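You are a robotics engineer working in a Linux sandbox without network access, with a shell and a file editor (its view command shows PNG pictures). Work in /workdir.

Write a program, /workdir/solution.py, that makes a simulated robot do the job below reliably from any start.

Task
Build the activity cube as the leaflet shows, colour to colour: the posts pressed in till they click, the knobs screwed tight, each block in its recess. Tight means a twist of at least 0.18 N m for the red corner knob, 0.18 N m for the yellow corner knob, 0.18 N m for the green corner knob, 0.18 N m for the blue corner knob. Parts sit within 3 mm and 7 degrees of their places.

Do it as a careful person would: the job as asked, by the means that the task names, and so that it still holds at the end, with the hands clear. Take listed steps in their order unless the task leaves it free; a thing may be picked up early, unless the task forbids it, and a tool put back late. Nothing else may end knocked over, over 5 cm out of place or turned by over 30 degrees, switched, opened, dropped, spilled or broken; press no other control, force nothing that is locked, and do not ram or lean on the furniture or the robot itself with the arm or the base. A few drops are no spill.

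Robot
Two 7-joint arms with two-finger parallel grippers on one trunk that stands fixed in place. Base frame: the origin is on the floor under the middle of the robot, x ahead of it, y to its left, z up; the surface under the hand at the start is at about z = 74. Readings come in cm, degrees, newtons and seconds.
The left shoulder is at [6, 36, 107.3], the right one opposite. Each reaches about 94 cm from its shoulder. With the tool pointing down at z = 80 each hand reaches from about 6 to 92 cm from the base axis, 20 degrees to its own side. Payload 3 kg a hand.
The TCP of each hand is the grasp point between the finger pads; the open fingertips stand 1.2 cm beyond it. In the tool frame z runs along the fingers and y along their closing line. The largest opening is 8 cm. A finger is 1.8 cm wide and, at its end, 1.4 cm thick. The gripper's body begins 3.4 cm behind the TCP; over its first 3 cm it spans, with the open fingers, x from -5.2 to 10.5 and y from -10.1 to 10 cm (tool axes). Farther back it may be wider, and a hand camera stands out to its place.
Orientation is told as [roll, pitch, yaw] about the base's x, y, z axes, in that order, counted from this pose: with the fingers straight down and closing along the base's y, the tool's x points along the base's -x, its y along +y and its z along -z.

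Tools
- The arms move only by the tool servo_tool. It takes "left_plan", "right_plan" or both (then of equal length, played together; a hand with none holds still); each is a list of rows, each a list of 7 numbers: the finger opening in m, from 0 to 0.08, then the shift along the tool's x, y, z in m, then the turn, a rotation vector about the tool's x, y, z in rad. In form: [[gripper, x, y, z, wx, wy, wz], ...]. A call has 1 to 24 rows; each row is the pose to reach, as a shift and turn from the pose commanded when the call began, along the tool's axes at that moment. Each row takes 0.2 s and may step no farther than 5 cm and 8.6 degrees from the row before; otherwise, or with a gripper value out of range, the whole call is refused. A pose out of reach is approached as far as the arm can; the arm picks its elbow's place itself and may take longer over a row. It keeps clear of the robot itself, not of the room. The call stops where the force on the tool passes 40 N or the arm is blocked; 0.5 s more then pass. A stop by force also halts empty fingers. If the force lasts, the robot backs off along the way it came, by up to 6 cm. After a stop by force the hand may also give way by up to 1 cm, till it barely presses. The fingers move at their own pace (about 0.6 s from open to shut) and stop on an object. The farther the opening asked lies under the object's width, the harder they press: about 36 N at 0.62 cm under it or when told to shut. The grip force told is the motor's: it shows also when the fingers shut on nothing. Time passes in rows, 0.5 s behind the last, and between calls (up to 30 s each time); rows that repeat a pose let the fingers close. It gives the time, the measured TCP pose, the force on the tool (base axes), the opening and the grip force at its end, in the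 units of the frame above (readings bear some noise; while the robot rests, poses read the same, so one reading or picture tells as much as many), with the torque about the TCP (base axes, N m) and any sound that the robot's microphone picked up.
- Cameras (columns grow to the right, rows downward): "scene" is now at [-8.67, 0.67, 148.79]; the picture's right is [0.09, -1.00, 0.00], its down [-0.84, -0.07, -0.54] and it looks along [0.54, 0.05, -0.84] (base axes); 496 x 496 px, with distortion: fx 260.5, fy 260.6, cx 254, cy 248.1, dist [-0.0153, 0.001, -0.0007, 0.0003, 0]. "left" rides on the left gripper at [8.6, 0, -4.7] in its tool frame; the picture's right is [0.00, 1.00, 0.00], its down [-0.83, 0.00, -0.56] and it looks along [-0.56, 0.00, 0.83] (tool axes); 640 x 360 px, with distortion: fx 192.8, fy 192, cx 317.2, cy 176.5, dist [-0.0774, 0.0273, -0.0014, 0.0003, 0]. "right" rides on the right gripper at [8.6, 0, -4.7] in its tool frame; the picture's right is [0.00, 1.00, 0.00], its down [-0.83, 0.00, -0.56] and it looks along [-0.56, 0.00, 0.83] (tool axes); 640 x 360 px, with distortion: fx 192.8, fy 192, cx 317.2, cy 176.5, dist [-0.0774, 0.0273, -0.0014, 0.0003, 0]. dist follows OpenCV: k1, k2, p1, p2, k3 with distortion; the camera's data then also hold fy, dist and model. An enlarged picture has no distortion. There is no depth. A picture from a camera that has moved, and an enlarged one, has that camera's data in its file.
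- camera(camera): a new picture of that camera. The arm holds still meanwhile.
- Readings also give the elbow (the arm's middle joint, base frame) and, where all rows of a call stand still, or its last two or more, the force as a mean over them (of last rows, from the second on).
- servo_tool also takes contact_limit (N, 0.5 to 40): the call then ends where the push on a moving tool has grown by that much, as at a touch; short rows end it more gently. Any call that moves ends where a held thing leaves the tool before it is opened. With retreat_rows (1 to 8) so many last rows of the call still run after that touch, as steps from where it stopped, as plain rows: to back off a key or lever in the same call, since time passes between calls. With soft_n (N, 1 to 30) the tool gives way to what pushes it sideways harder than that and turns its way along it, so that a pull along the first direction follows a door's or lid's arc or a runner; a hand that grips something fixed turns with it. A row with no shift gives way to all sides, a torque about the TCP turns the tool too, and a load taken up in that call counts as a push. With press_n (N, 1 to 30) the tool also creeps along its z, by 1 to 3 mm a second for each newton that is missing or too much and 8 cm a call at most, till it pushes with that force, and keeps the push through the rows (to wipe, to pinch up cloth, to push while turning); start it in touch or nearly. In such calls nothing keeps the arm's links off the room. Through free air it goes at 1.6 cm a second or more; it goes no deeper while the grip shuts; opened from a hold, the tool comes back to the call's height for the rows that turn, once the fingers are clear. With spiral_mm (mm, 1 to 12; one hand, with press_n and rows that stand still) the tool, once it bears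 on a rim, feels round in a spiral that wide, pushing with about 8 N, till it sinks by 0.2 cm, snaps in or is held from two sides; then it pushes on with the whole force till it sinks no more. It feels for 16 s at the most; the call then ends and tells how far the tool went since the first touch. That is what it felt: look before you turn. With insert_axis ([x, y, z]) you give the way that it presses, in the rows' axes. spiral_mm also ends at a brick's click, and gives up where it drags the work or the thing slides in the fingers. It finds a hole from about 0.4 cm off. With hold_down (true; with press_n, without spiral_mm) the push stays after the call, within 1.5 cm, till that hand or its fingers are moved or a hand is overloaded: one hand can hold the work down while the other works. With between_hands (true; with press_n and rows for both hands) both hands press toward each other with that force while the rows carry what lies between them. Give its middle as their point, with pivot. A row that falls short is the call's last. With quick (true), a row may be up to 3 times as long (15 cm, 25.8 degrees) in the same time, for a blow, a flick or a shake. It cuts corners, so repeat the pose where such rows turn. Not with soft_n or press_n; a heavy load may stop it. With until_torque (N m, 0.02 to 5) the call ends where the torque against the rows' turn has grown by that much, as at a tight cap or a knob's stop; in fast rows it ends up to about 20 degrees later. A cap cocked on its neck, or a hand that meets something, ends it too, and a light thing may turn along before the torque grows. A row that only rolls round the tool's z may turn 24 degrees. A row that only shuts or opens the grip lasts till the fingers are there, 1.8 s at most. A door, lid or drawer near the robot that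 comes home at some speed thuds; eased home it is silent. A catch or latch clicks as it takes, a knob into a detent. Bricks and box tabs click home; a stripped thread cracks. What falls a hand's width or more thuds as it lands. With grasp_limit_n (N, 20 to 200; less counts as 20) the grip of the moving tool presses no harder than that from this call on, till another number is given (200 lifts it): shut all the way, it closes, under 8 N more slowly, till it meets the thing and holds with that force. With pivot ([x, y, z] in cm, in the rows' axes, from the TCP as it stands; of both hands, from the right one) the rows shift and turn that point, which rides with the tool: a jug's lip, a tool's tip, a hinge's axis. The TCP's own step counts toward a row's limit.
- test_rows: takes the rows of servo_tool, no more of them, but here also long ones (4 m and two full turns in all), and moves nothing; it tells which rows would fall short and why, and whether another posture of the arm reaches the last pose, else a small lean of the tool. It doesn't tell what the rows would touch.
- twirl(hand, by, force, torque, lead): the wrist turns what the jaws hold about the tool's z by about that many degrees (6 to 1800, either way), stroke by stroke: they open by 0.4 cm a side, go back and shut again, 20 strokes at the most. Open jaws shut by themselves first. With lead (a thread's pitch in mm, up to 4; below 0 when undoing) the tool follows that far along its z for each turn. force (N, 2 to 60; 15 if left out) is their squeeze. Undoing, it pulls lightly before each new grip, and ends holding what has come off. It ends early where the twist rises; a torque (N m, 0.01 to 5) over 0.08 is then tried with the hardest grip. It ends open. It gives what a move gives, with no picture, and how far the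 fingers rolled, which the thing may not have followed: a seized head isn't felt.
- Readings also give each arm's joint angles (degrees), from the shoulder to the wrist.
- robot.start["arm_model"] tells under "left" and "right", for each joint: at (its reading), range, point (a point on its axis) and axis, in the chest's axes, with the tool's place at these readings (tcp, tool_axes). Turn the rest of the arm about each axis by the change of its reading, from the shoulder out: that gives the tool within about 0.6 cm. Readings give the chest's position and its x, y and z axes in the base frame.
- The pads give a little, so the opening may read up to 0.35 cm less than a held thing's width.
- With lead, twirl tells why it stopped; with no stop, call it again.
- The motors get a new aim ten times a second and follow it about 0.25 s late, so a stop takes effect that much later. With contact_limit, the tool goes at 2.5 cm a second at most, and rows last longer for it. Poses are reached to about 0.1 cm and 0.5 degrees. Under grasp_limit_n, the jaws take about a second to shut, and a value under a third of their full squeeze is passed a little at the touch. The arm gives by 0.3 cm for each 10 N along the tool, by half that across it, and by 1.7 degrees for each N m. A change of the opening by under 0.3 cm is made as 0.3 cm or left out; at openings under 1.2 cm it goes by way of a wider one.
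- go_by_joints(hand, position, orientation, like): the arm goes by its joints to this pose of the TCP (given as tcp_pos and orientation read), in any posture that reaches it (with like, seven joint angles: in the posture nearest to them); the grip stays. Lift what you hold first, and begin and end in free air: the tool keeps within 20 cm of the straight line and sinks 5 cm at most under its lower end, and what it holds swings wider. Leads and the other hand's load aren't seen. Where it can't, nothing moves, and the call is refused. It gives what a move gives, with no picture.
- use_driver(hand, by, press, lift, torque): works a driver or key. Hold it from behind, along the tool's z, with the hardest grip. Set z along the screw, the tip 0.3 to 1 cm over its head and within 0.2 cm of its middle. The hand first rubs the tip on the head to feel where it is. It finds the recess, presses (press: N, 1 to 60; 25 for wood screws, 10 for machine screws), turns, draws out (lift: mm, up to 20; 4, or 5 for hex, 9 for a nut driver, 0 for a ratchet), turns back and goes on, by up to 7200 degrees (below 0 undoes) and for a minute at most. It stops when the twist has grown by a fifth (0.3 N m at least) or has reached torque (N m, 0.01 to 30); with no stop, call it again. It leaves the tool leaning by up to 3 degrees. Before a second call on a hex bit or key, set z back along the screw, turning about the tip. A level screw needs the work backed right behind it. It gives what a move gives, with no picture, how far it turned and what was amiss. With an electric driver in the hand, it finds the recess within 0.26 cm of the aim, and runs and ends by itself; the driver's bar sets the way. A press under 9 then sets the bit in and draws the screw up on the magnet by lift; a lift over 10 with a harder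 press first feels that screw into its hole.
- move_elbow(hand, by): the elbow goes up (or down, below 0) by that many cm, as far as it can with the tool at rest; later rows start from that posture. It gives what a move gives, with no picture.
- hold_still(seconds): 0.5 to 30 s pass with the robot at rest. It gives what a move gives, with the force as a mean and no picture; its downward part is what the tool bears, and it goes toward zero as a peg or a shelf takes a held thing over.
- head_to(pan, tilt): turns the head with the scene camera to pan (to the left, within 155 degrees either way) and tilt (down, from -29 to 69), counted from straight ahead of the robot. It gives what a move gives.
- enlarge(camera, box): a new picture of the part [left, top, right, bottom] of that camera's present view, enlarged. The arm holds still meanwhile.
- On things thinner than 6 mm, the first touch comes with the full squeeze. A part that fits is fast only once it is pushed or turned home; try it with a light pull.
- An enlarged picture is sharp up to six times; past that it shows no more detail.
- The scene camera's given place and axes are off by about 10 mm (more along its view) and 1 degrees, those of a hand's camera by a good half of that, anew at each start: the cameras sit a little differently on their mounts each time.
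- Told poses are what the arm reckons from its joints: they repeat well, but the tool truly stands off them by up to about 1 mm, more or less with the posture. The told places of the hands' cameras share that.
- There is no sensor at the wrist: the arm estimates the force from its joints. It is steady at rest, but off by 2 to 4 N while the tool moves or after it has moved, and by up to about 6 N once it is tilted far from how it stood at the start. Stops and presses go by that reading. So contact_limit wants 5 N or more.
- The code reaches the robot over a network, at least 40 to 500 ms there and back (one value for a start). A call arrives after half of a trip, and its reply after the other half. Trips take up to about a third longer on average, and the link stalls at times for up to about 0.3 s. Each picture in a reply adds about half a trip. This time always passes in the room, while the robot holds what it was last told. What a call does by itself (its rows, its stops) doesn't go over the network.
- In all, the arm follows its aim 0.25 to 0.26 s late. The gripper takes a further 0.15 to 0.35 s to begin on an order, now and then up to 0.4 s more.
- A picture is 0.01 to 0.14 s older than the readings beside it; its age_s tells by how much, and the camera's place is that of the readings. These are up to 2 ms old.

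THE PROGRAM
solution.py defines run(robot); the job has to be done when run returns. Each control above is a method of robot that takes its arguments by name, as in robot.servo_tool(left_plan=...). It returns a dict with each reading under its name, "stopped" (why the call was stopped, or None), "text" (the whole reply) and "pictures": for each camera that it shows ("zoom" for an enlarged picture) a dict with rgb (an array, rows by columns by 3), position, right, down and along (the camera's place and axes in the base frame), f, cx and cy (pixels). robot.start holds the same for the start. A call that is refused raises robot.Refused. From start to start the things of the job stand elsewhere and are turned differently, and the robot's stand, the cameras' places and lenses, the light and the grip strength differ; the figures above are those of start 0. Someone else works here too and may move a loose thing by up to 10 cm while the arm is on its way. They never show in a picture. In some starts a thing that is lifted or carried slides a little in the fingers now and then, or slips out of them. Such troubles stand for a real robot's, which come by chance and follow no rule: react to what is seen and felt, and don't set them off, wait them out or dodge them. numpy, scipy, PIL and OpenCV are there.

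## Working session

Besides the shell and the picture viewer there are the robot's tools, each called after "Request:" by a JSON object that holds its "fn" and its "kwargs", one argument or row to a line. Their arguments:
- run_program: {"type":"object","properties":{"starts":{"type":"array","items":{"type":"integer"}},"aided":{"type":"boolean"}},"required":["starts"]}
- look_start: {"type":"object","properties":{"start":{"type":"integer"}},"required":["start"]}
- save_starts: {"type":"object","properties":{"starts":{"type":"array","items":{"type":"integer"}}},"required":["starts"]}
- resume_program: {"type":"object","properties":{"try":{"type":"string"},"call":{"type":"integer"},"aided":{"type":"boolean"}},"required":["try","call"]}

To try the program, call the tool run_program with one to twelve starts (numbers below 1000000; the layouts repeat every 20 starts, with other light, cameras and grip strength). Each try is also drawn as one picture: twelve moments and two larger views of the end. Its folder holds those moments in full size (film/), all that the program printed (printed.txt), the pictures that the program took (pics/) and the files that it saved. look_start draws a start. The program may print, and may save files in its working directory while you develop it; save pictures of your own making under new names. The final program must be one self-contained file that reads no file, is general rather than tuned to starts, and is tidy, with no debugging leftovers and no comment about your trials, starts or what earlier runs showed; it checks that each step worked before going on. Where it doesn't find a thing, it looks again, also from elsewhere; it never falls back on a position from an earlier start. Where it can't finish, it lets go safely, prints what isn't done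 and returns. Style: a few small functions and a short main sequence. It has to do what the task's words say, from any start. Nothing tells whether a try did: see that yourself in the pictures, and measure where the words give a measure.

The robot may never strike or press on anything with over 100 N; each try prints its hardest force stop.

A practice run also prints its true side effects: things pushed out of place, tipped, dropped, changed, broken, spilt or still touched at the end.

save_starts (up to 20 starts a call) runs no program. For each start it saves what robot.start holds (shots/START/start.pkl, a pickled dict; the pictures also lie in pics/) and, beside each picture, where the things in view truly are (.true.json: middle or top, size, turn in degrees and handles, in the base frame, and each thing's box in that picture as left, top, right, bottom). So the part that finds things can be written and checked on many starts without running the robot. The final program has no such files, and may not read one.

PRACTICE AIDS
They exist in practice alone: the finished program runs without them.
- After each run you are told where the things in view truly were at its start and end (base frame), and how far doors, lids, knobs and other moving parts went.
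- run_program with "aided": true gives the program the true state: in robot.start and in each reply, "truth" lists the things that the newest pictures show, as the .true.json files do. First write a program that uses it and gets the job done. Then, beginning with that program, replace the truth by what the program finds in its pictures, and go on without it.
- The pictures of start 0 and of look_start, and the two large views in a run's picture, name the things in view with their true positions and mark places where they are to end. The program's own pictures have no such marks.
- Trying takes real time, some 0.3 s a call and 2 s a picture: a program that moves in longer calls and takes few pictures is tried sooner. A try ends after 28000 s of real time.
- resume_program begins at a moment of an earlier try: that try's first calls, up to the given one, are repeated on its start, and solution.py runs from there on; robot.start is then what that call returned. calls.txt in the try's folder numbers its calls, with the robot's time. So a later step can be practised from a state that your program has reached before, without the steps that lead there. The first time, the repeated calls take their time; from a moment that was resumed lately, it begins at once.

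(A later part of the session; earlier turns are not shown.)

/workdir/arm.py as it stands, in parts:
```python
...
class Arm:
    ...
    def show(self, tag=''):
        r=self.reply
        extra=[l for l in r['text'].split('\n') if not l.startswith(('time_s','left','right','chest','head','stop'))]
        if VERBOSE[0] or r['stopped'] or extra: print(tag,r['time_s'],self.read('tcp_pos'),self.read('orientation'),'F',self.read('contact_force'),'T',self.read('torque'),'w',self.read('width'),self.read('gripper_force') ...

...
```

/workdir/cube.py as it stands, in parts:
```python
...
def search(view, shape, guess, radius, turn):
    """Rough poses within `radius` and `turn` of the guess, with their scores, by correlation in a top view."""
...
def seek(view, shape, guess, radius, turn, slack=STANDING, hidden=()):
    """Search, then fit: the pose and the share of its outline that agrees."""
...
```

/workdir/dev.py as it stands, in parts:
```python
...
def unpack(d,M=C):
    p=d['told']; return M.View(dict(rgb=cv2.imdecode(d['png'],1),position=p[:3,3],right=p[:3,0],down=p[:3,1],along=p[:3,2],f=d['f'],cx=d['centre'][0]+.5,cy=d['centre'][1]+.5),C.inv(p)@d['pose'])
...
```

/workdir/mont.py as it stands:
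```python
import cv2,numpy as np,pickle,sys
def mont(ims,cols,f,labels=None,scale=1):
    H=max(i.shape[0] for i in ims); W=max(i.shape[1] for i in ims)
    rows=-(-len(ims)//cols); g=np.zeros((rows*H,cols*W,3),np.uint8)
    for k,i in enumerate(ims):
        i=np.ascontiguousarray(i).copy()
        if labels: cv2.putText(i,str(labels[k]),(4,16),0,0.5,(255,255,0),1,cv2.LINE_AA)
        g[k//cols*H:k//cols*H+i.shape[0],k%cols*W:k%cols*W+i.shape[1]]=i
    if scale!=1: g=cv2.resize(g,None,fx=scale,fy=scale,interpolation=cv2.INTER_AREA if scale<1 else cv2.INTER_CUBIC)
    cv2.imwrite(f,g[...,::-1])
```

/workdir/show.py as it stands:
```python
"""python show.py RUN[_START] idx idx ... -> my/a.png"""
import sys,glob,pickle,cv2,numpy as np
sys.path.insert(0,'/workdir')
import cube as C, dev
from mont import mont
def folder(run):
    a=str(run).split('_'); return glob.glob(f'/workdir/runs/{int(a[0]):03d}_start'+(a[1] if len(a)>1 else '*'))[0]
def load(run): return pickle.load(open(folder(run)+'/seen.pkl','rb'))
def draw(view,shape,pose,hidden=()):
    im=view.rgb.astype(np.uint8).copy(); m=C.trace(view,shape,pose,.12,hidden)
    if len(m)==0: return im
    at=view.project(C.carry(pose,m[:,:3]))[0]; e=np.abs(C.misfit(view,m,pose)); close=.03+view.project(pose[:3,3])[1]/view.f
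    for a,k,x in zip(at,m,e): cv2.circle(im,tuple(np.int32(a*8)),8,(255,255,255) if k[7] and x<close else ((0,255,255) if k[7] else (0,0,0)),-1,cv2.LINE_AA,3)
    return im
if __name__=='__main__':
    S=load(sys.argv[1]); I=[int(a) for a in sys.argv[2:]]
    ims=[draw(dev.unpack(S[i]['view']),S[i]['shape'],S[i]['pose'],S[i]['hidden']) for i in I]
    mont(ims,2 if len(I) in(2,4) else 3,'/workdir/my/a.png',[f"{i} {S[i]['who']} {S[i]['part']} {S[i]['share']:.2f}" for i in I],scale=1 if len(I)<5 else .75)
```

```bash
cd /workdir; awk '$1>=88 && $1<=212' runs/020_start7/log.txt | grep -v 'fit survey' | cut -c1-200 | grep -v 'setback' | sed -n 1,140p
```

```text
  91   l servo  [41.86, 44.98, 104.99] [0.0, 0.1, 0.2] F [0.2, 0.8, -0.4] w 7.99  
  92 . l go_by {'position': [42, 45, 105], 'orientation': [0, 0, 0], 'like': [14, -30, 0, 152, 0, 58, 14]} [42.02, 44.99, 105.01] [0.0, 0.1, 0.2] F [0.0, 0.0, 0.0] w 7.99  
  96   r servo  [65.0, -31.5, 92.48] [0.0, 0.1, -13.2] F [1.1, -0.2, 0.9] w 3.84  
  96   fit inspect 19 [ 64.64 -31.78  74.4   -0.28] d [ 0.32  0.01  0.    0.    0.   12.93] 0.89
  97   r servo  [64.58, -31.77, 92.46] [-0.1, 0.1, -0.1] F [0.2, -0.5, 1.2] w 3.84  
  99   r servo  [64.69, -31.81, 88.51] [-0.1, -0.2, -0.3] F [0.2, 0.1, 0.8] w 3.84  
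  99   fit pick 20 [ 64.65 -31.76  74.4    0.1 ] d [0.01 0.01 0.   0.   0.   0.38] 1.0
 101   r servo  [64.62, -31.73, 86.06] [-0.1, -0.1, -0.2] F [1.6, -1.0, 0.9] w 3.84  
 102   r servo  [64.6, -31.75, 85.95] [-0.1, -0.2, -0.3] F [1.6, -0.9, 0.8] w 3.84  
 103   r servo  [64.7, -31.86, 85.95] [-0.1, -0.2, -0.3] F [0.7, -0.9, 0.7] w 3.84  
 105   r servo  [64.71, -31.74, 86.08] [-0.1, -0.2, -0.3] F [1.2, 0.1, 1.1] w 3.84  
 107 . r servo {'contact_limit': 10} [64.64, -31.73, 83.54] [-0.1, -0.2, -0.2] F [1.9, 0.3, 2.0] w 3.84  
 109   r servo  [64.64, -31.73, 83.58] [0.0, -0.2, -0.3] F [1.2, -0.6, 2.8] w 2.18  
 111   r servo  [64.6, -31.77, 86.53] [-0.1, -0.2, -0.3] F [0.3, -0.2, -0.2] w 2.18  
 112   r servo  [64.69, -31.77, 99.08] [-0.1, -0.1, -0.3] F [1.0, -0.7, 0.9] w 2.18  
 116   r servo  [63.81, 12.34, 99.22] [0.1, -0.3, 24.5] F [0.5, 0.7, -2.1] w 2.18  
 117   r servo  [63.97, 12.33, 87.58] [-0.1, 0.0, 24.4] F [0.2, -0.5, -0.3] w 2.18  
 117   fit track 21 [60.72  3.32 74.02 24.41] d [ 0.08 -0.06  0.02  0.    0.    0.09] 1.0
 117   fit in_hand 22  d [-0.    0.06  0.24  0.67 -1.24 -0.06] 0.94
 119   r servo  [64.12, 12.32, 85.81] [0.8, 0.9, 24.5] F [0.5, -0.3, -1.7] w 2.18  
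 121   r servo  [64.11, 12.18, 85.84] [0.8, 0.9, 24.5] F [0.8, 0.1, -1.0] w 2.18  
 122   r servo  [64.11, 12.18, 85.84] [0.8, 0.9, 24.5] F [0.7, 0.1, -1.0] w 2.18  
 123   r servo  [64.11, 12.3, 85.74] [0.8, 0.9, 24.5] F [1.3, 0.0, -0.3] w 2.18  
 128 . r servo {'contact_limit': 8} [64.13, 12.33, 84.09] [0.8, 0.9, 24.5] F [0.5, -1.0, 3.1] w 2.18  
 128 =  placed blue post [ 0.06  0.08 -0.12  0.13 -0.14  0.14] held [-0.    0.06  0.24  0.67 -1.24 -0.06]
 130 ! r servo {'press_n': 12} [64.11, 12.31, 83.98] [0.8, 0.6, 24.5] F [-1.5, -3.3, 10.5] w 2.18  ['heard: snap']
 132   r servo  [64.1, 12.3, 83.97] [0.8, 0.5, 24.5] F [0.9, -0.8, 1.0] w 3.57  
 134   r servo  [64.15, 12.28, 88.46] [1.0, 1.0, 24.5] F [2.4, 0.0, 1.6] w 3.57  
 135   r servo  [64.18, 12.31, 89.46] [1.0, 1.0, 24.5] F [0.3, 0.7, 0.7] w 3.57  
 135   fit track 23 [60.68  3.31 74.02 24.46] d [-0.04  0.01  0.02  0.    0.    0.05] 0.96
 135   fit check 24 [64.08 12.33 74.82 24.51] d [ 0.03 -0.    0.   -0.03  0.02  0.05] 0.98
 135 =  check blue post (array([ 0.03, -0.  ,  0.  , -0.03,  0.02,  0.05]), 0.9824561403508771)
 135 =  green post call 84
 137   r servo  [64.17, 12.28, 99.96] [1.0, 1.0, 24.5] F [1.9, 0.0, 0.1] w 3.57  
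 142   r servo  [41.82, -44.87, 105.18] [-0.3, 0.1, -0.2] F [0.4, -0.4, 0.1] w 3.57  
 142 . r go_by {'position': [42, -45, 105], 'orientation': [0, 0, 0], 'like': [-14, -30, 0, 152, 0, 58, -14]} [41.99, -45.02, 105.07] [0.2, 0.1, -0.1] F [0.4, -0.6, -0.6] w 3.57  
 146   r servo  [52.39, -31.51, 92.36] [-0.3, -0.3, -5.0] F [0.3, 0.1, 1.0] w 3.88  
 146   fit inspect 31 [ 52.25 -31.78  74.4   -0.07] d [ 0.24 -0.02  0.    0.    0.    5.3 ] 0.96
 147   r servo  [52.28, -31.77, 92.43] [0.2, 0.0, -0.3] F [-0.1, -0.1, 1.4] w 3.88  
 149   r servo  [52.23, -31.81, 88.48] [-0.2, 0.1, 0.0] F [0.3, 0.4, 0.5] w 3.88  
 149   fit pick 32 [ 52.27 -31.78  74.4   -0.01] d [ 0.02 -0.    0.    0.    0.    0.06] 1.0
 150   r servo  [52.26, -31.8, 86.03] [-0.2, 0.2, 0.0] F [0.1, 1.1, 0.7] w 3.88  
 152 . r servo {'contact_limit': 10} [52.28, -31.8, 83.51] [-0.2, 0.1, 0.0] F [0.7, 0.4, 0.5] w 3.88  
 154   r servo  [52.28, -31.81, 83.52] [0.3, 0.1, 0.0] F [1.1, 0.5, 0.5] w 2.21  
 157   r servo  [52.27, -31.81, 86.5] [0.3, 0.2, 0.0] F [0.2, -0.3, -0.9] w 2.21  
 158   r servo  [52.27, -31.71, 99.09] [0.3, 0.2, 0.0] F [-0.6, 0.6, -0.5] w 2.21  
 161   r servo  [69.75, -0.09, 99.02] [-0.3, 0.3, 24.2] F [-0.2, -0.5, 0.4] w 2.21  
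 163   r servo  [69.75, -0.02, 87.59] [0.0, -0.2, 24.6] F [2.7, 0.1, -0.3] w 2.21  
 163   fit track 33 [60.67  3.3  74.03 24.47] d [-0.01 -0.    0.03  0.    0.    0.01] 0.99
 163   fit in_hand 34  d [-0.    0.07  0.24  0.12 -1.42  0.01] 0.95
 165   r servo  [69.66, -0.17, 85.8] [0.2, 1.4, 24.6] F [0.1, -0.9, -1.3] w 2.21  
 166   r servo  [69.77, -0.15, 85.81] [0.2, 1.3, 24.6] F [-0.6, -1.1, -0.7] w 2.21  
 167   r servo  [69.67, -0.18, 85.82] [0.2, 1.4, 24.6] F [-0.4, -1.4, -0.7] w 2.21  
 169   r servo  [69.67, -0.05, 85.78] [0.2, 1.4, 24.6] F [0.3, -1.7, -0.8] w 2.21  
 172 . r servo {'contact_limit': 8} [69.82, -0.03, 84.94] [0.3, 1.1, 24.7] F [2.0, 0.7, 1.6] w 2.21 stopped in row 14 (right hand): TOUCH 
 174   r servo  [69.72, -0.07, 87.93] [0.4, 1.3, 24.6] F [0.2, 0.9, 0.4] w 2.21  
 175   r servo  [69.73, -0.16, 87.78] [-0.1, 1.6, 24.6] F [0.1, 0.5, 0.1] w 2.21  
 175   fit track 35 [60.68  3.32 74.02 24.47] d [ 0.01  0.01  0.02  0.    0.   -0.01] 0.98
 175   fit in_hand 36  d [-0.01  0.    0.   -0.04 -0.15 -0.05] 0.94
 178   r servo  [69.71, -0.14, 85.83] [0.1, 2.0, 24.1] F [1.1, -0.4, 0.2] w 2.21  
 179   r servo  [69.71, -0.03, 85.8] [0.1, 2.0, 24.1] F [1.8, -0.2, 0.5] w 2.21  
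 180   r servo  [69.82, -0.14, 85.73] [0.1, 2.0, 24.1] F [1.1, -1.0, 0.8] w 2.21  
 182   r servo  [69.76, -0.04, 85.81] [0.1, 2.0, 24.1] F [1.2, -1.2, 0.5] w 2.21  
 185 . r servo {'contact_limit': 8} [69.83, -0.05, 84.84] [0.0, 1.7, 24.2] F [1.9, -0.5, 0.4] w 2.21 stopped in row 15 (right hand): TOUCH 
 203 ! r servo {'press_n': 8, 'spiral_mm': 3} [69.62, -0.09, 83.98] [-0.3, 1.4, 24.1] F [3.7, -3.6, 7.6] w 2.21  ['the right tool went since the first touch: [-0.17, -0.06, -0.07]']
 203 =  placed green post [-0.03  0.   -0.2  -0.39 -0.26 -0.32] held [-0.01  0.07  0.25  0.09 -1.57 -0.04]
 205 . r servo {'press_n': 12} [69.61, -0.09, 83.97] [-0.2, 1.3, 24.1] F [3.2, -3.5, 12.5] w 2.21  
 207 . r servo {'press_n': 17} [69.65, -0.04, 83.96] [-0.2, 1.4, 24.2] F [1.9, -4.2, 17.2] w 2.21  
 208 ! r servo {'press_n': 22} [69.65, -0.05, 83.86] [-0.1, 1.2, 24.1] F [-0.1, -7.5, 20.8] w 2.21  ['heard: snap']
 211   r servo  [69.64, -0.08, 83.86] [-0.1, 1.1, 24.1] F [0.7, -2.4, -0.2] w 3.6  
 212   r servo  [69.36, 0.06, 87.6] [0.1, 1.6, 24.1] F [0.8, -0.8, 1.1] w 3.6  
```

```bash
cd /workdir; python - <<'E'
import show
S=show.load('20_7')
print([(i,e['who'],e['part']) for i,e in enumerate(S) if 'panel' in e['part'] and e['who']!='survey' or e['part']=='lid' and e['who']=='track'])
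E
python show.py 20_7 109 111 113 97; ls runs/020_start7/film
```

```text
[(71, 'inspect', 'pink panel'), (72, 'pick', 'pink panel'), (73, 'track', 'pink panel'), (74, 'in_hand', 'pink panel'), (75, 'track', 'pink panel'), (76, 'check', 'pink panel'), (83, 'inspect', 'teal panel'), (84, 'pick', 'teal panel'), (85, 'track', 'teal panel'), (86, 'in_hand', 'teal panel'), (87, 'track', 'teal panel'), (88, 'check', 'teal panel'), (95, 'inspect', 'purple panel'), (96, 'pick', 'purple panel'), (97, 'track', 'purple panel'), (98, 'in_hand', 'purple panel'), (99, 'track', 'purple panel'), (100, 'check', 'purple panel'), (107, 'inspect', 'orange panel'), (108, 'pick', 'orange panel'), (109, 'track', 'orange panel'), (110, 'in_hand', 'orange panel'), (111, 'track', 'orange panel'), (112, 'check', 'orange panel'), (113, 'track', 'lid'), (123, 'track', 'lid')]
00_0s.png
01_48s.png
02_91s.png
03_146s.png
04_215s.png
05_337s.png
06_471s.png
07_751s.png
08_905s.png
09_1169s.png
10_1380s.png
11_1676s.png
```

View /workdir/my/a.png

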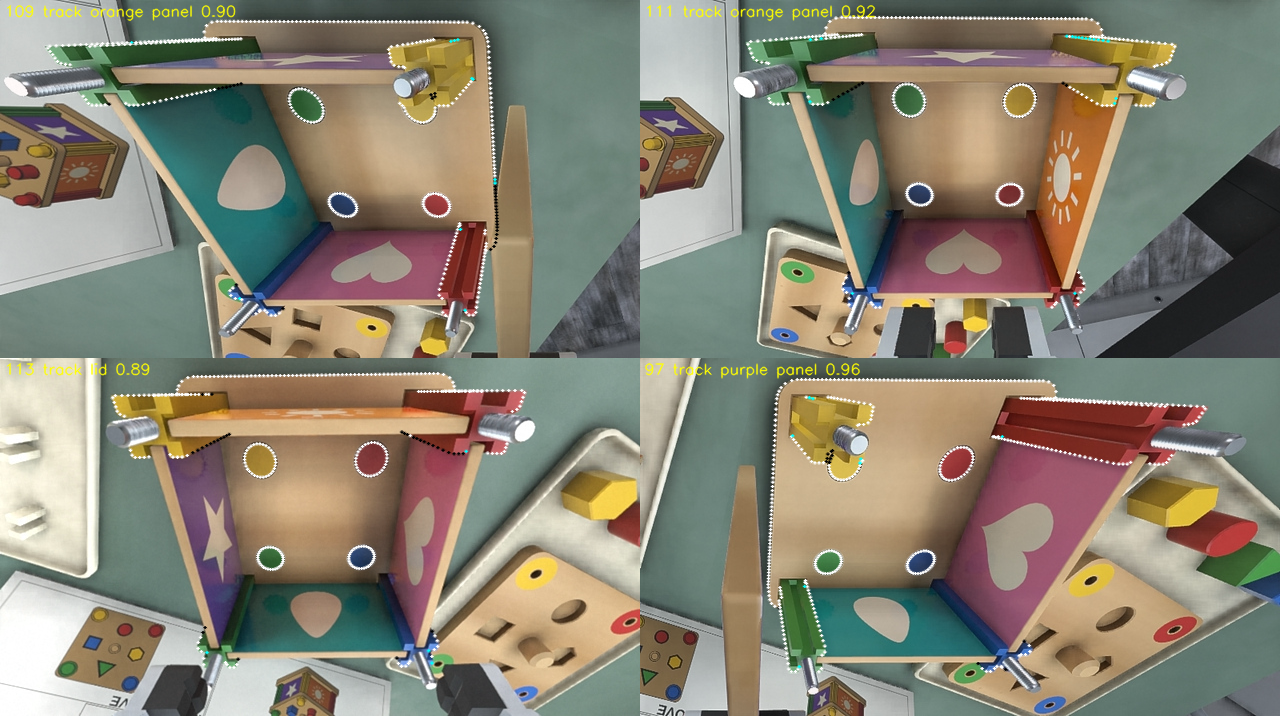

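View /workdir/runs/020_start7/film.png

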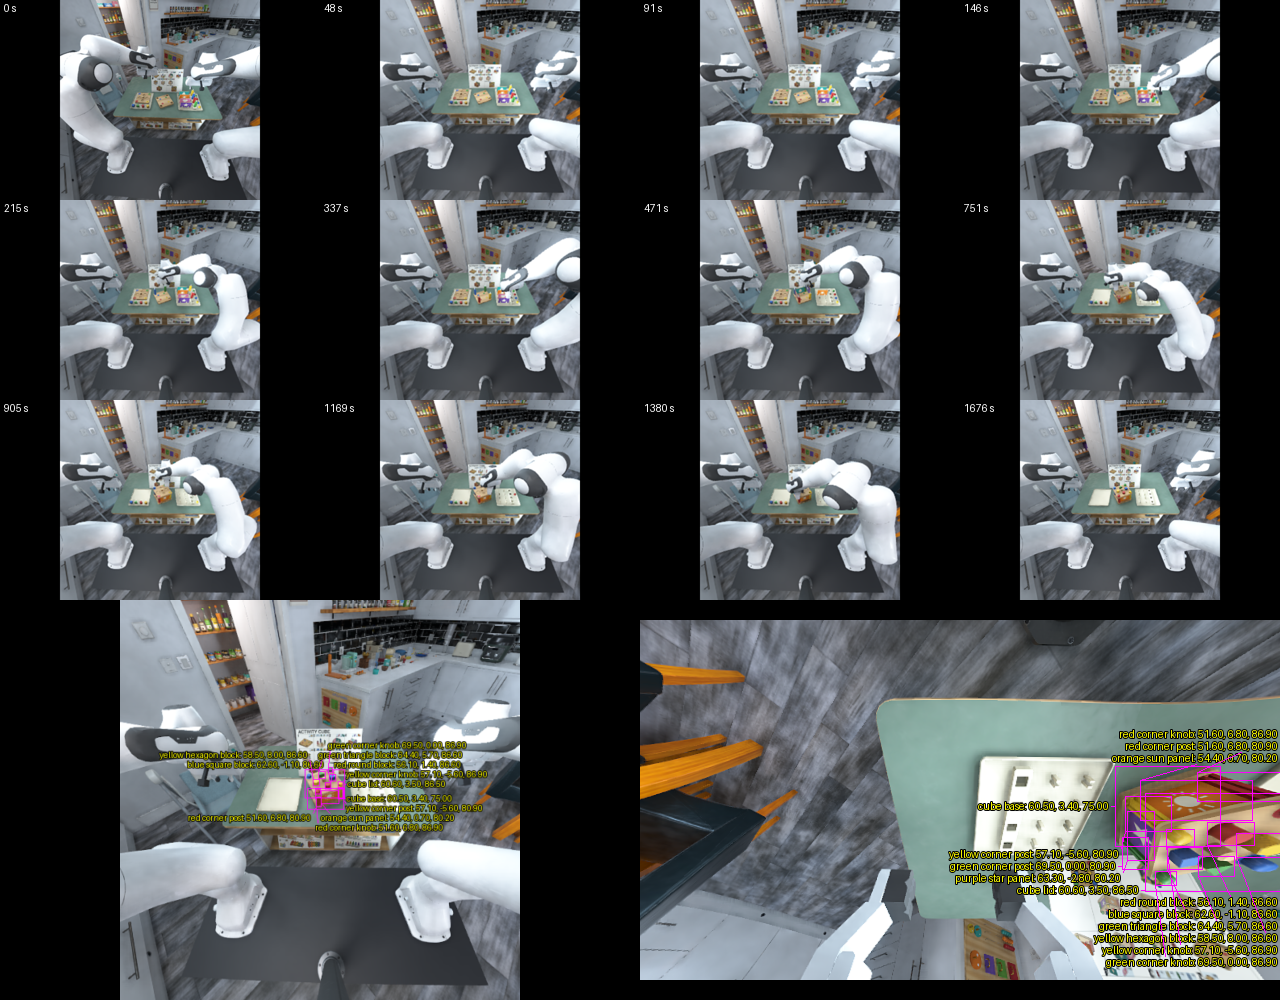

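```bash
cd /workdir; python - <<'E'
import json,glob,numpy as np
for s in range(20):
    T={}
    for f in glob.glob(f'shots/{s}/pics/*.true.json'):
        for o in json.load(open(f))['things']: T[o['name']]=o
    b=T['cube base']; c=np.array(b['centre'][:2])
    rel={n:np.array(o['centre'][:2])-c for n,o in T.items()}
    def rng(k): 
        a=np.array([v for n,v in rel.items() if k in n]); return f"{k} x{a[:,0].min():.0f}..{a[:,0].max():.0f} y{a[:,1].min():.0f}..{a[:,1].max():.0f}"
    print(s,c,round(b['yaw']+90),'|',' | '.join(rng(k) for k in('post','panel','knob','block','lid')),'yaws',[round(o['yaw']+90) for n,o in T.items() if 'lid' in n or 'sun' in n], [n for n in T if not any(k in n for k in('post','panel','knob','block','lid','base'))])
E
```

```text
0 [44.6  6.8] 0 | post x-10..8 y-35..-35 | panel x-10..8 y-25..-25 | knob x-10..8 y-41..-41 | block x-12..-11 y18..36 | lid x3..3 y26..26 yaws [0, -2] []
1 [55.   2.1] 4 | post x-11..8 y-34..-34 | panel x-11..8 y-23..-23 | knob x-11..8 y-39..-39 | block x-11..-11 y18..36 | lid x3..3 y27..27 yaws [0, 0] []
2 [55.4  7.8] 0 | post x-10..8 y-32..-32 | panel x-10..8 y-22..-22 | knob x-10..8 y-38..-38 | block x-12..-11 y18..35 | lid x3..3 y26..26 yaws [0, 0] []
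3 [62.2  3.8] -1 | post x-10..8 y-36..-36 | panel x-10..8 y-25..-25 | knob x-10..8 y-41..-41 | block x-12..-11 y18..35 | lid x3..3 y26..26 yaws [0, 0] []
4 [59.  -2.8] 0 | post x-11..8 y-32..-32 | panel x-11..7 y-22..-22 | knob x-11..8 y-38..-38 | block x-12..-11 y21..39 | lid x2..2 y29..29 yaws [0, -4] []
5 [59.  11.3] 0 | post x-11..8 y-32..-32 | panel x-11..8 y-22..-22 | knob x-11..8 y-38..-38 | block x-12..-11 y18..35 | lid x2..2 y26..26 yaws [0, 0] []
6 [59.5  0.6] 6 | post x-11..8 y-36..-36 | panel x-11..8 y-25..-25 | knob x-11..8 y-42..-42 | block x-12..-12 y18..35 | lid x2..2 y27..27 yaws [0, 1] []
7 [60.6  3.3] 24 | post x-8..10 y-35..-35 | panel x-8..10 y-25..-25 | knob x-8..10 y-41..-41 | block x-10..-9 y19..36 | lid x4..4 y27..27 yaws [0, -2] []
8 [62.4  8. ] -5 | post x-10..8 y-33..-33 | panel x-10..8 y-22..-22 | knob x-10..8 y-38..-38 | block x-12..-11 y19..36 | lid x2..2 y27..27 yaws [0, -3] []
9 [65.7  5.2] 0 | post x-10..9 y-34..-34 | panel x-10..9 y-23..-23 | knob x-10..9 y-39..-39 | block x-12..-11 y17..34 | lid x3..3 y26..26 yaws [0, 1] []
10 [62.5  0.7] 0 | post x-10..8 y-32..-32 | panel x-10..8 y-22..-22 | knob x-10..8 y-38..-38 | block x-12..-11 y18..35 | lid x2..2 y26..26 yaws [0, 0] []
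11 [66.1  5. ] -1 | post x-10..8 y-33..-33 | panel x-10..8 y-23..-23 | knob x-10..8 y-39..-39 | block x-12..-11 y17..34 | lid x2..2 y26..26 yaws [0, 0] []
12 [51.9 -2.8] 0 | post x-10..8 y-32..-32 | panel x-10..8 y-22..-22 | knob x-10..8 y-38..-38 | block x-12..-11 y18..35 | lid x2..2 y26..26 yaws [0, 0] []
13 [61.5  8.9] -6 | post x-9..9 y-34..-34 | panel x-9..9 y-23..-23 | knob x-9..9 y-39..-39 | block x-11..-10 y18..35 | lid x3..3 y27..27 yaws [0, 2] []
14 [59.   4.2] 0 | post x-10..8 y-32..-32 | panel x-10..8 y-22..-22 | knob x-10..8 y-38..-38 | block x-12..-11 y18..35 | lid x2..2 y27..27 yaws [0, 0] []
15 [59.  11.3] 0 | post x-10..8 y-32..-32 | panel x-10..8 y-22..-22 | knob x-10..8 y-38..-38 | block x-12..-11 y18..35 | lid x2..2 y26..26 yaws [0, 0] []
16 [62.1  1.2] -3 | post x-10..9 y-33..-33 | panel x-10..9 y-22..-22 | knob x-10..9 y-39..-39 | block x-11..-11 y17..35 | lid x3..3 y26..26 yaws [0, 0] []
17 [62.5  7.8] 0 | post x-10..8 y-32..-32 | panel x-10..8 y-22..-22 | knob x-10..8 y-38..-38 | block x-12..-12 y18..36 | lid x2..2 y27..27 yaws [0, 0] []
18 [59.   4.3] 0 | post x-10..8 y-33..-33 | panel x-10..8 y-22..-22 | knob x-10..8 y-38..-38 | block x-12..-11 y18..35 | lid x2..2 y26..26 yaws [0, 0] []
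19 [59.   4.3] 0 | post x-10..8 y-33..-33 | panel x-10..8 y-22..-22 | knob x-10..8 y-38..-38 | block x-12..-11 y18..35 | lid x2..2 y26..26 yaws [0, 0] []
```

```bash
cd /workdir; cat > my/lev.py <<'E'
import sys; sys.path.insert(0,'/workdir')
import numpy as np, cube as C, dev, show, collections, pickle
P={p.name:p for p in C.PARTS}
for s in range(20):
    st=pickle.load(open(f'shots/{s}/start.pkl','rb')); print(st['chest position'],end=' ')
print()
for run in '19_2 20_0 20_4 20_6 20_7'.split():
    S=show.load(run); out=[]; conf=[]
    for i,e in enumerate(S):
        if e['who']=='pick' and e['share']>.3 and ('knob' in e['part'] or 'block' in e['part'] or e['part']=='lid'):
            a=S[i-1]
            sl=[(x['pose'][:2,3]-x['view']['pose'][:2,3])/(x['pose'][2,3]+1.2-x['view']['pose'][2,3]) for x in (a,e)]
            d=sl[0]-sl[1]; out.append((e['part'][-5:],round(d@(e['pose'][:2,3]-a['pose'][:2,3])/(d@d),2)))
            if e['part']!='lid':
                o=P[e['part'].replace('knob','X').replace('block','knob').replace('X','block')]
                conf.append((e['part'],)+tuple(round(C.seek(dev.unpack(x['view']),o.shape,x['pose'],3,min(o.period/2,60),hidden=x['hidden'])[1],2) for x in (a,e)))
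    print(run,out); print('   ',conf)
E
python my/lev.py
```

```text
[0.0, 0.01, 107.28] [-0.01, 0.01, 107.3] [-0.01, -0.01, 107.3] [0.0, -0.01, 107.3] [0.0, -0.01, 107.3] [-0.0, -0.0, 107.3] [0.01, 0.01, 107.3] [0.02, 0.01, 107.29] [-0.02, 0.0, 107.31] [0.01, 0.01, 107.31] [-0.02, 0.01, 107.31] [0.01, 0.01, 107.3] [-0.0, 0.0, 107.27] [-0.01, 0.01, 107.29] [-0.01, 0.0, 107.3] [0.0, 0.01, 107.3] [0.01, -0.02, 107.29] [0.02, -0.01, 107.31] [0.01, -0.01, 107.31] [-0.01, 0.01, 107.3] 
19_2 [('lid', np.float64(-0.03)), (' knob', np.float64(-0.13)), (' knob', np.float64(-0.07)), (' knob', np.float64(-0.04)), (' knob', np.float64(-0.11)), ('block', np.float64(-0.03)), ('block', np.float64(-0.04)), ('block', np.float64(-0.09)), ('block', np.float64(-0.05))]
    [('blue knob', 0.22, 0.21), ('green knob', 0.17, 0.23), ('yellow knob', 0.16, 0.25), ('red knob', 0.31, 0.46), ('yellow block', 0.31, 0.28), ('green block', 0.24, 0.37), ('blue block', 0.32, 0.31), ('red block', 0.35, 0.37)]
20_0 [('lid', np.float64(0.0)), (' knob', np.float64(-0.05)), (' knob', np.float64(-0.05)), (' knob', np.float64(-0.1)), (' knob', np.float64(-0.12)), ('block', np.float64(0.09)), ('block', np.float64(0.01)), ('block', np.float64(-0.06)), ('block', np.float64(-0.16))]
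    [('blue knob', 0.27, 0.22), ('green knob', 0.26, 0.26), ('yellow knob', 0.19, 0.26), ('red knob', 0.36, 0.49), ('yellow block', 0.25, 0.25), ('yellow block', 0.29, 0.26), ('yellow block', 0.28, 0.25), ('yellow block', 0.3, 0.26)]
20_4 [('lid', np.float64(-0.01)), (' knob', np.float64(-0.03)), (' knob', np.float64(-0.03)), (' knob', np.float64(0.0)), (' knob', np.float64(-0.09)), ('block', np.float64(-0.01)), ('block', np.float64(0.0)), ('block', np.float64(-0.12)), ('block', np.float64(0.15))]
    [('blue knob', 0.22, 0.25), ('green knob', 0.29, 0.29), ('yellow knob', 0.21, 0.26), ('red knob', 0.32, 0.56), ('yellow block', 0.32, 0.24), ('green block', 0.26, 0.37), ('blue block', 0.32, 0.31), ('red block', 0.36, 0.33)]
20_6 [('lid', np.float64(-0.06)), (' knob', np.float64(0.02)), (' knob', np.float64(-0.04)), (' knob', np.float64(-0.1)), (' knob', np.float64(-0.06)), ('block', np.float64(0.11)), ('block', np.float64(-0.06)), ('block', np.float64(0.06)), ('block', np.float64(-0.01))]
    [('blue knob', 0.26, 0.26), ('green knob', 0.15, 0.26), ('yellow knob', 0.22, 0.27), ('red knob', 0.33, 0.5), ('yellow block', 0.37, 0.25), ('green block', 0.24, 0.28), ('blue block', 0.27, 0.3), ('red block', 0.36, 0.32)]
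20_7 [('lid', np.float64(-0.04)), (' knob', np.float64(-0.03)), (' knob', np.float64(-0.04)), (' knob', np.float64(-0.03)), (' knob', np.float64(-0.02)), ('block', np.float64(-0.0)), ('block', np.float64(0.06)), ('block', np.float64(-0.05)), ('block', np.float64(0.04))]
    [('blue knob', 0.25, 0.26), ('green knob', 0.2, 0.27), ('yellow knob', 0.21, 0.25), ('red knob', 0.4, 0.5), ('yellow block', 0.29, 0.24), ('green block', 0.21, 0.37), ('blue block', 0.36, 0.31), ('red block', 0.39, 0.28)]
```

```bash
cd /workdir; for r in 019_start2 020_start0 020_start4 020_start6 020_start7; do python - <<E
import re
tot=0;out=[]
for l in open('runs/$r/log.txt'):
    if ' twirl ' in l:
        x=float(re.search(r'rolled: ([-0-9.]+)',l).group(1)); tot+=x
        if 'twist' in l or 'w ' in l and 'stop' in l: out.append((tot,re.search(r'\} \[[^,]*,[^,]*, ([0-9.]+)',l).group(1))); tot=0
print('$r',out)
E
done; grep twirl runs/020_start4/log.txt runs/020_start7/log.txt| cut -c1-250 | grep -v "strokes: [4567]'"; python -c "
import pickle,cube
st=pickle.load(open('runs/020_start7/states.pkl','rb'))
b=pickle.loads(st[-1]['bench']); print(b.right.reply.keys())"
```

```text
019_start2 [(2201.0, '87.54'), (2317.0, '87.59'), (2217.0, '87.64'), (2192.0, '87.72')]
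020_start0 [(2309.0, '87.96'), (2333.0, '87.59'), (2322.0, '87.59'), (2667.0, '87.67')]
020_start4 [(2324.0, '87.58'), (2330.0, '87.68'), (2825.0, '87.71'), (2558.0, '87.79')]
020_start6 [(2312.0, '87.59'), (2186.0, '87.64'), (2235.0, '87.74'), (2176.0, '87.54')]
020_start7 [(2228.0, '87.53'), (2544.0, '87.61'), (2195.0, '87.91'), (2190.0, '87.7')]
runs/020_start4/log.txt:1495 ! r twirl {'by': 1800, 'lead': 1.25, 'torque': 0.3} [52.01, 4.24, 87.79] [0.0, -0.1, -164.6] F [-0.6, -0.6, 1.6] w 4.03 the twist at the wrist rose to the torque asked for ['fingers rolled: 668.0', 'strokes: 9']
runs/020_start7/log.txt:1059 ! r twirl {'by': 1800, 'lead': 1.25, 'torque': 0.3} [69.69, -0.14, 87.61] [0.0, 0.7, -62.6] F [0.1, -0.9, 0.6] w 4.15 the twist at the wrist rose to the torque asked for ['fingers rolled: 102.0', 'strokes: 3']
dict_keys(['stopped', 'text', 'time_s', 'left_tcp_pos', 'left_orientation', 'left_contact_force', 'left_torque', 'left_width', 'left_gripper_force', 'left_joint angles', 'left_elbow', 'right_tcp_pos', 'right_orientation', 'right_contact_force', 'right_torque', 'right_width', 'right_gripper_force', 'right_joint angles', 'right_elbow', 'chest position', 'chest axes', 'head pan, tilt'])
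```

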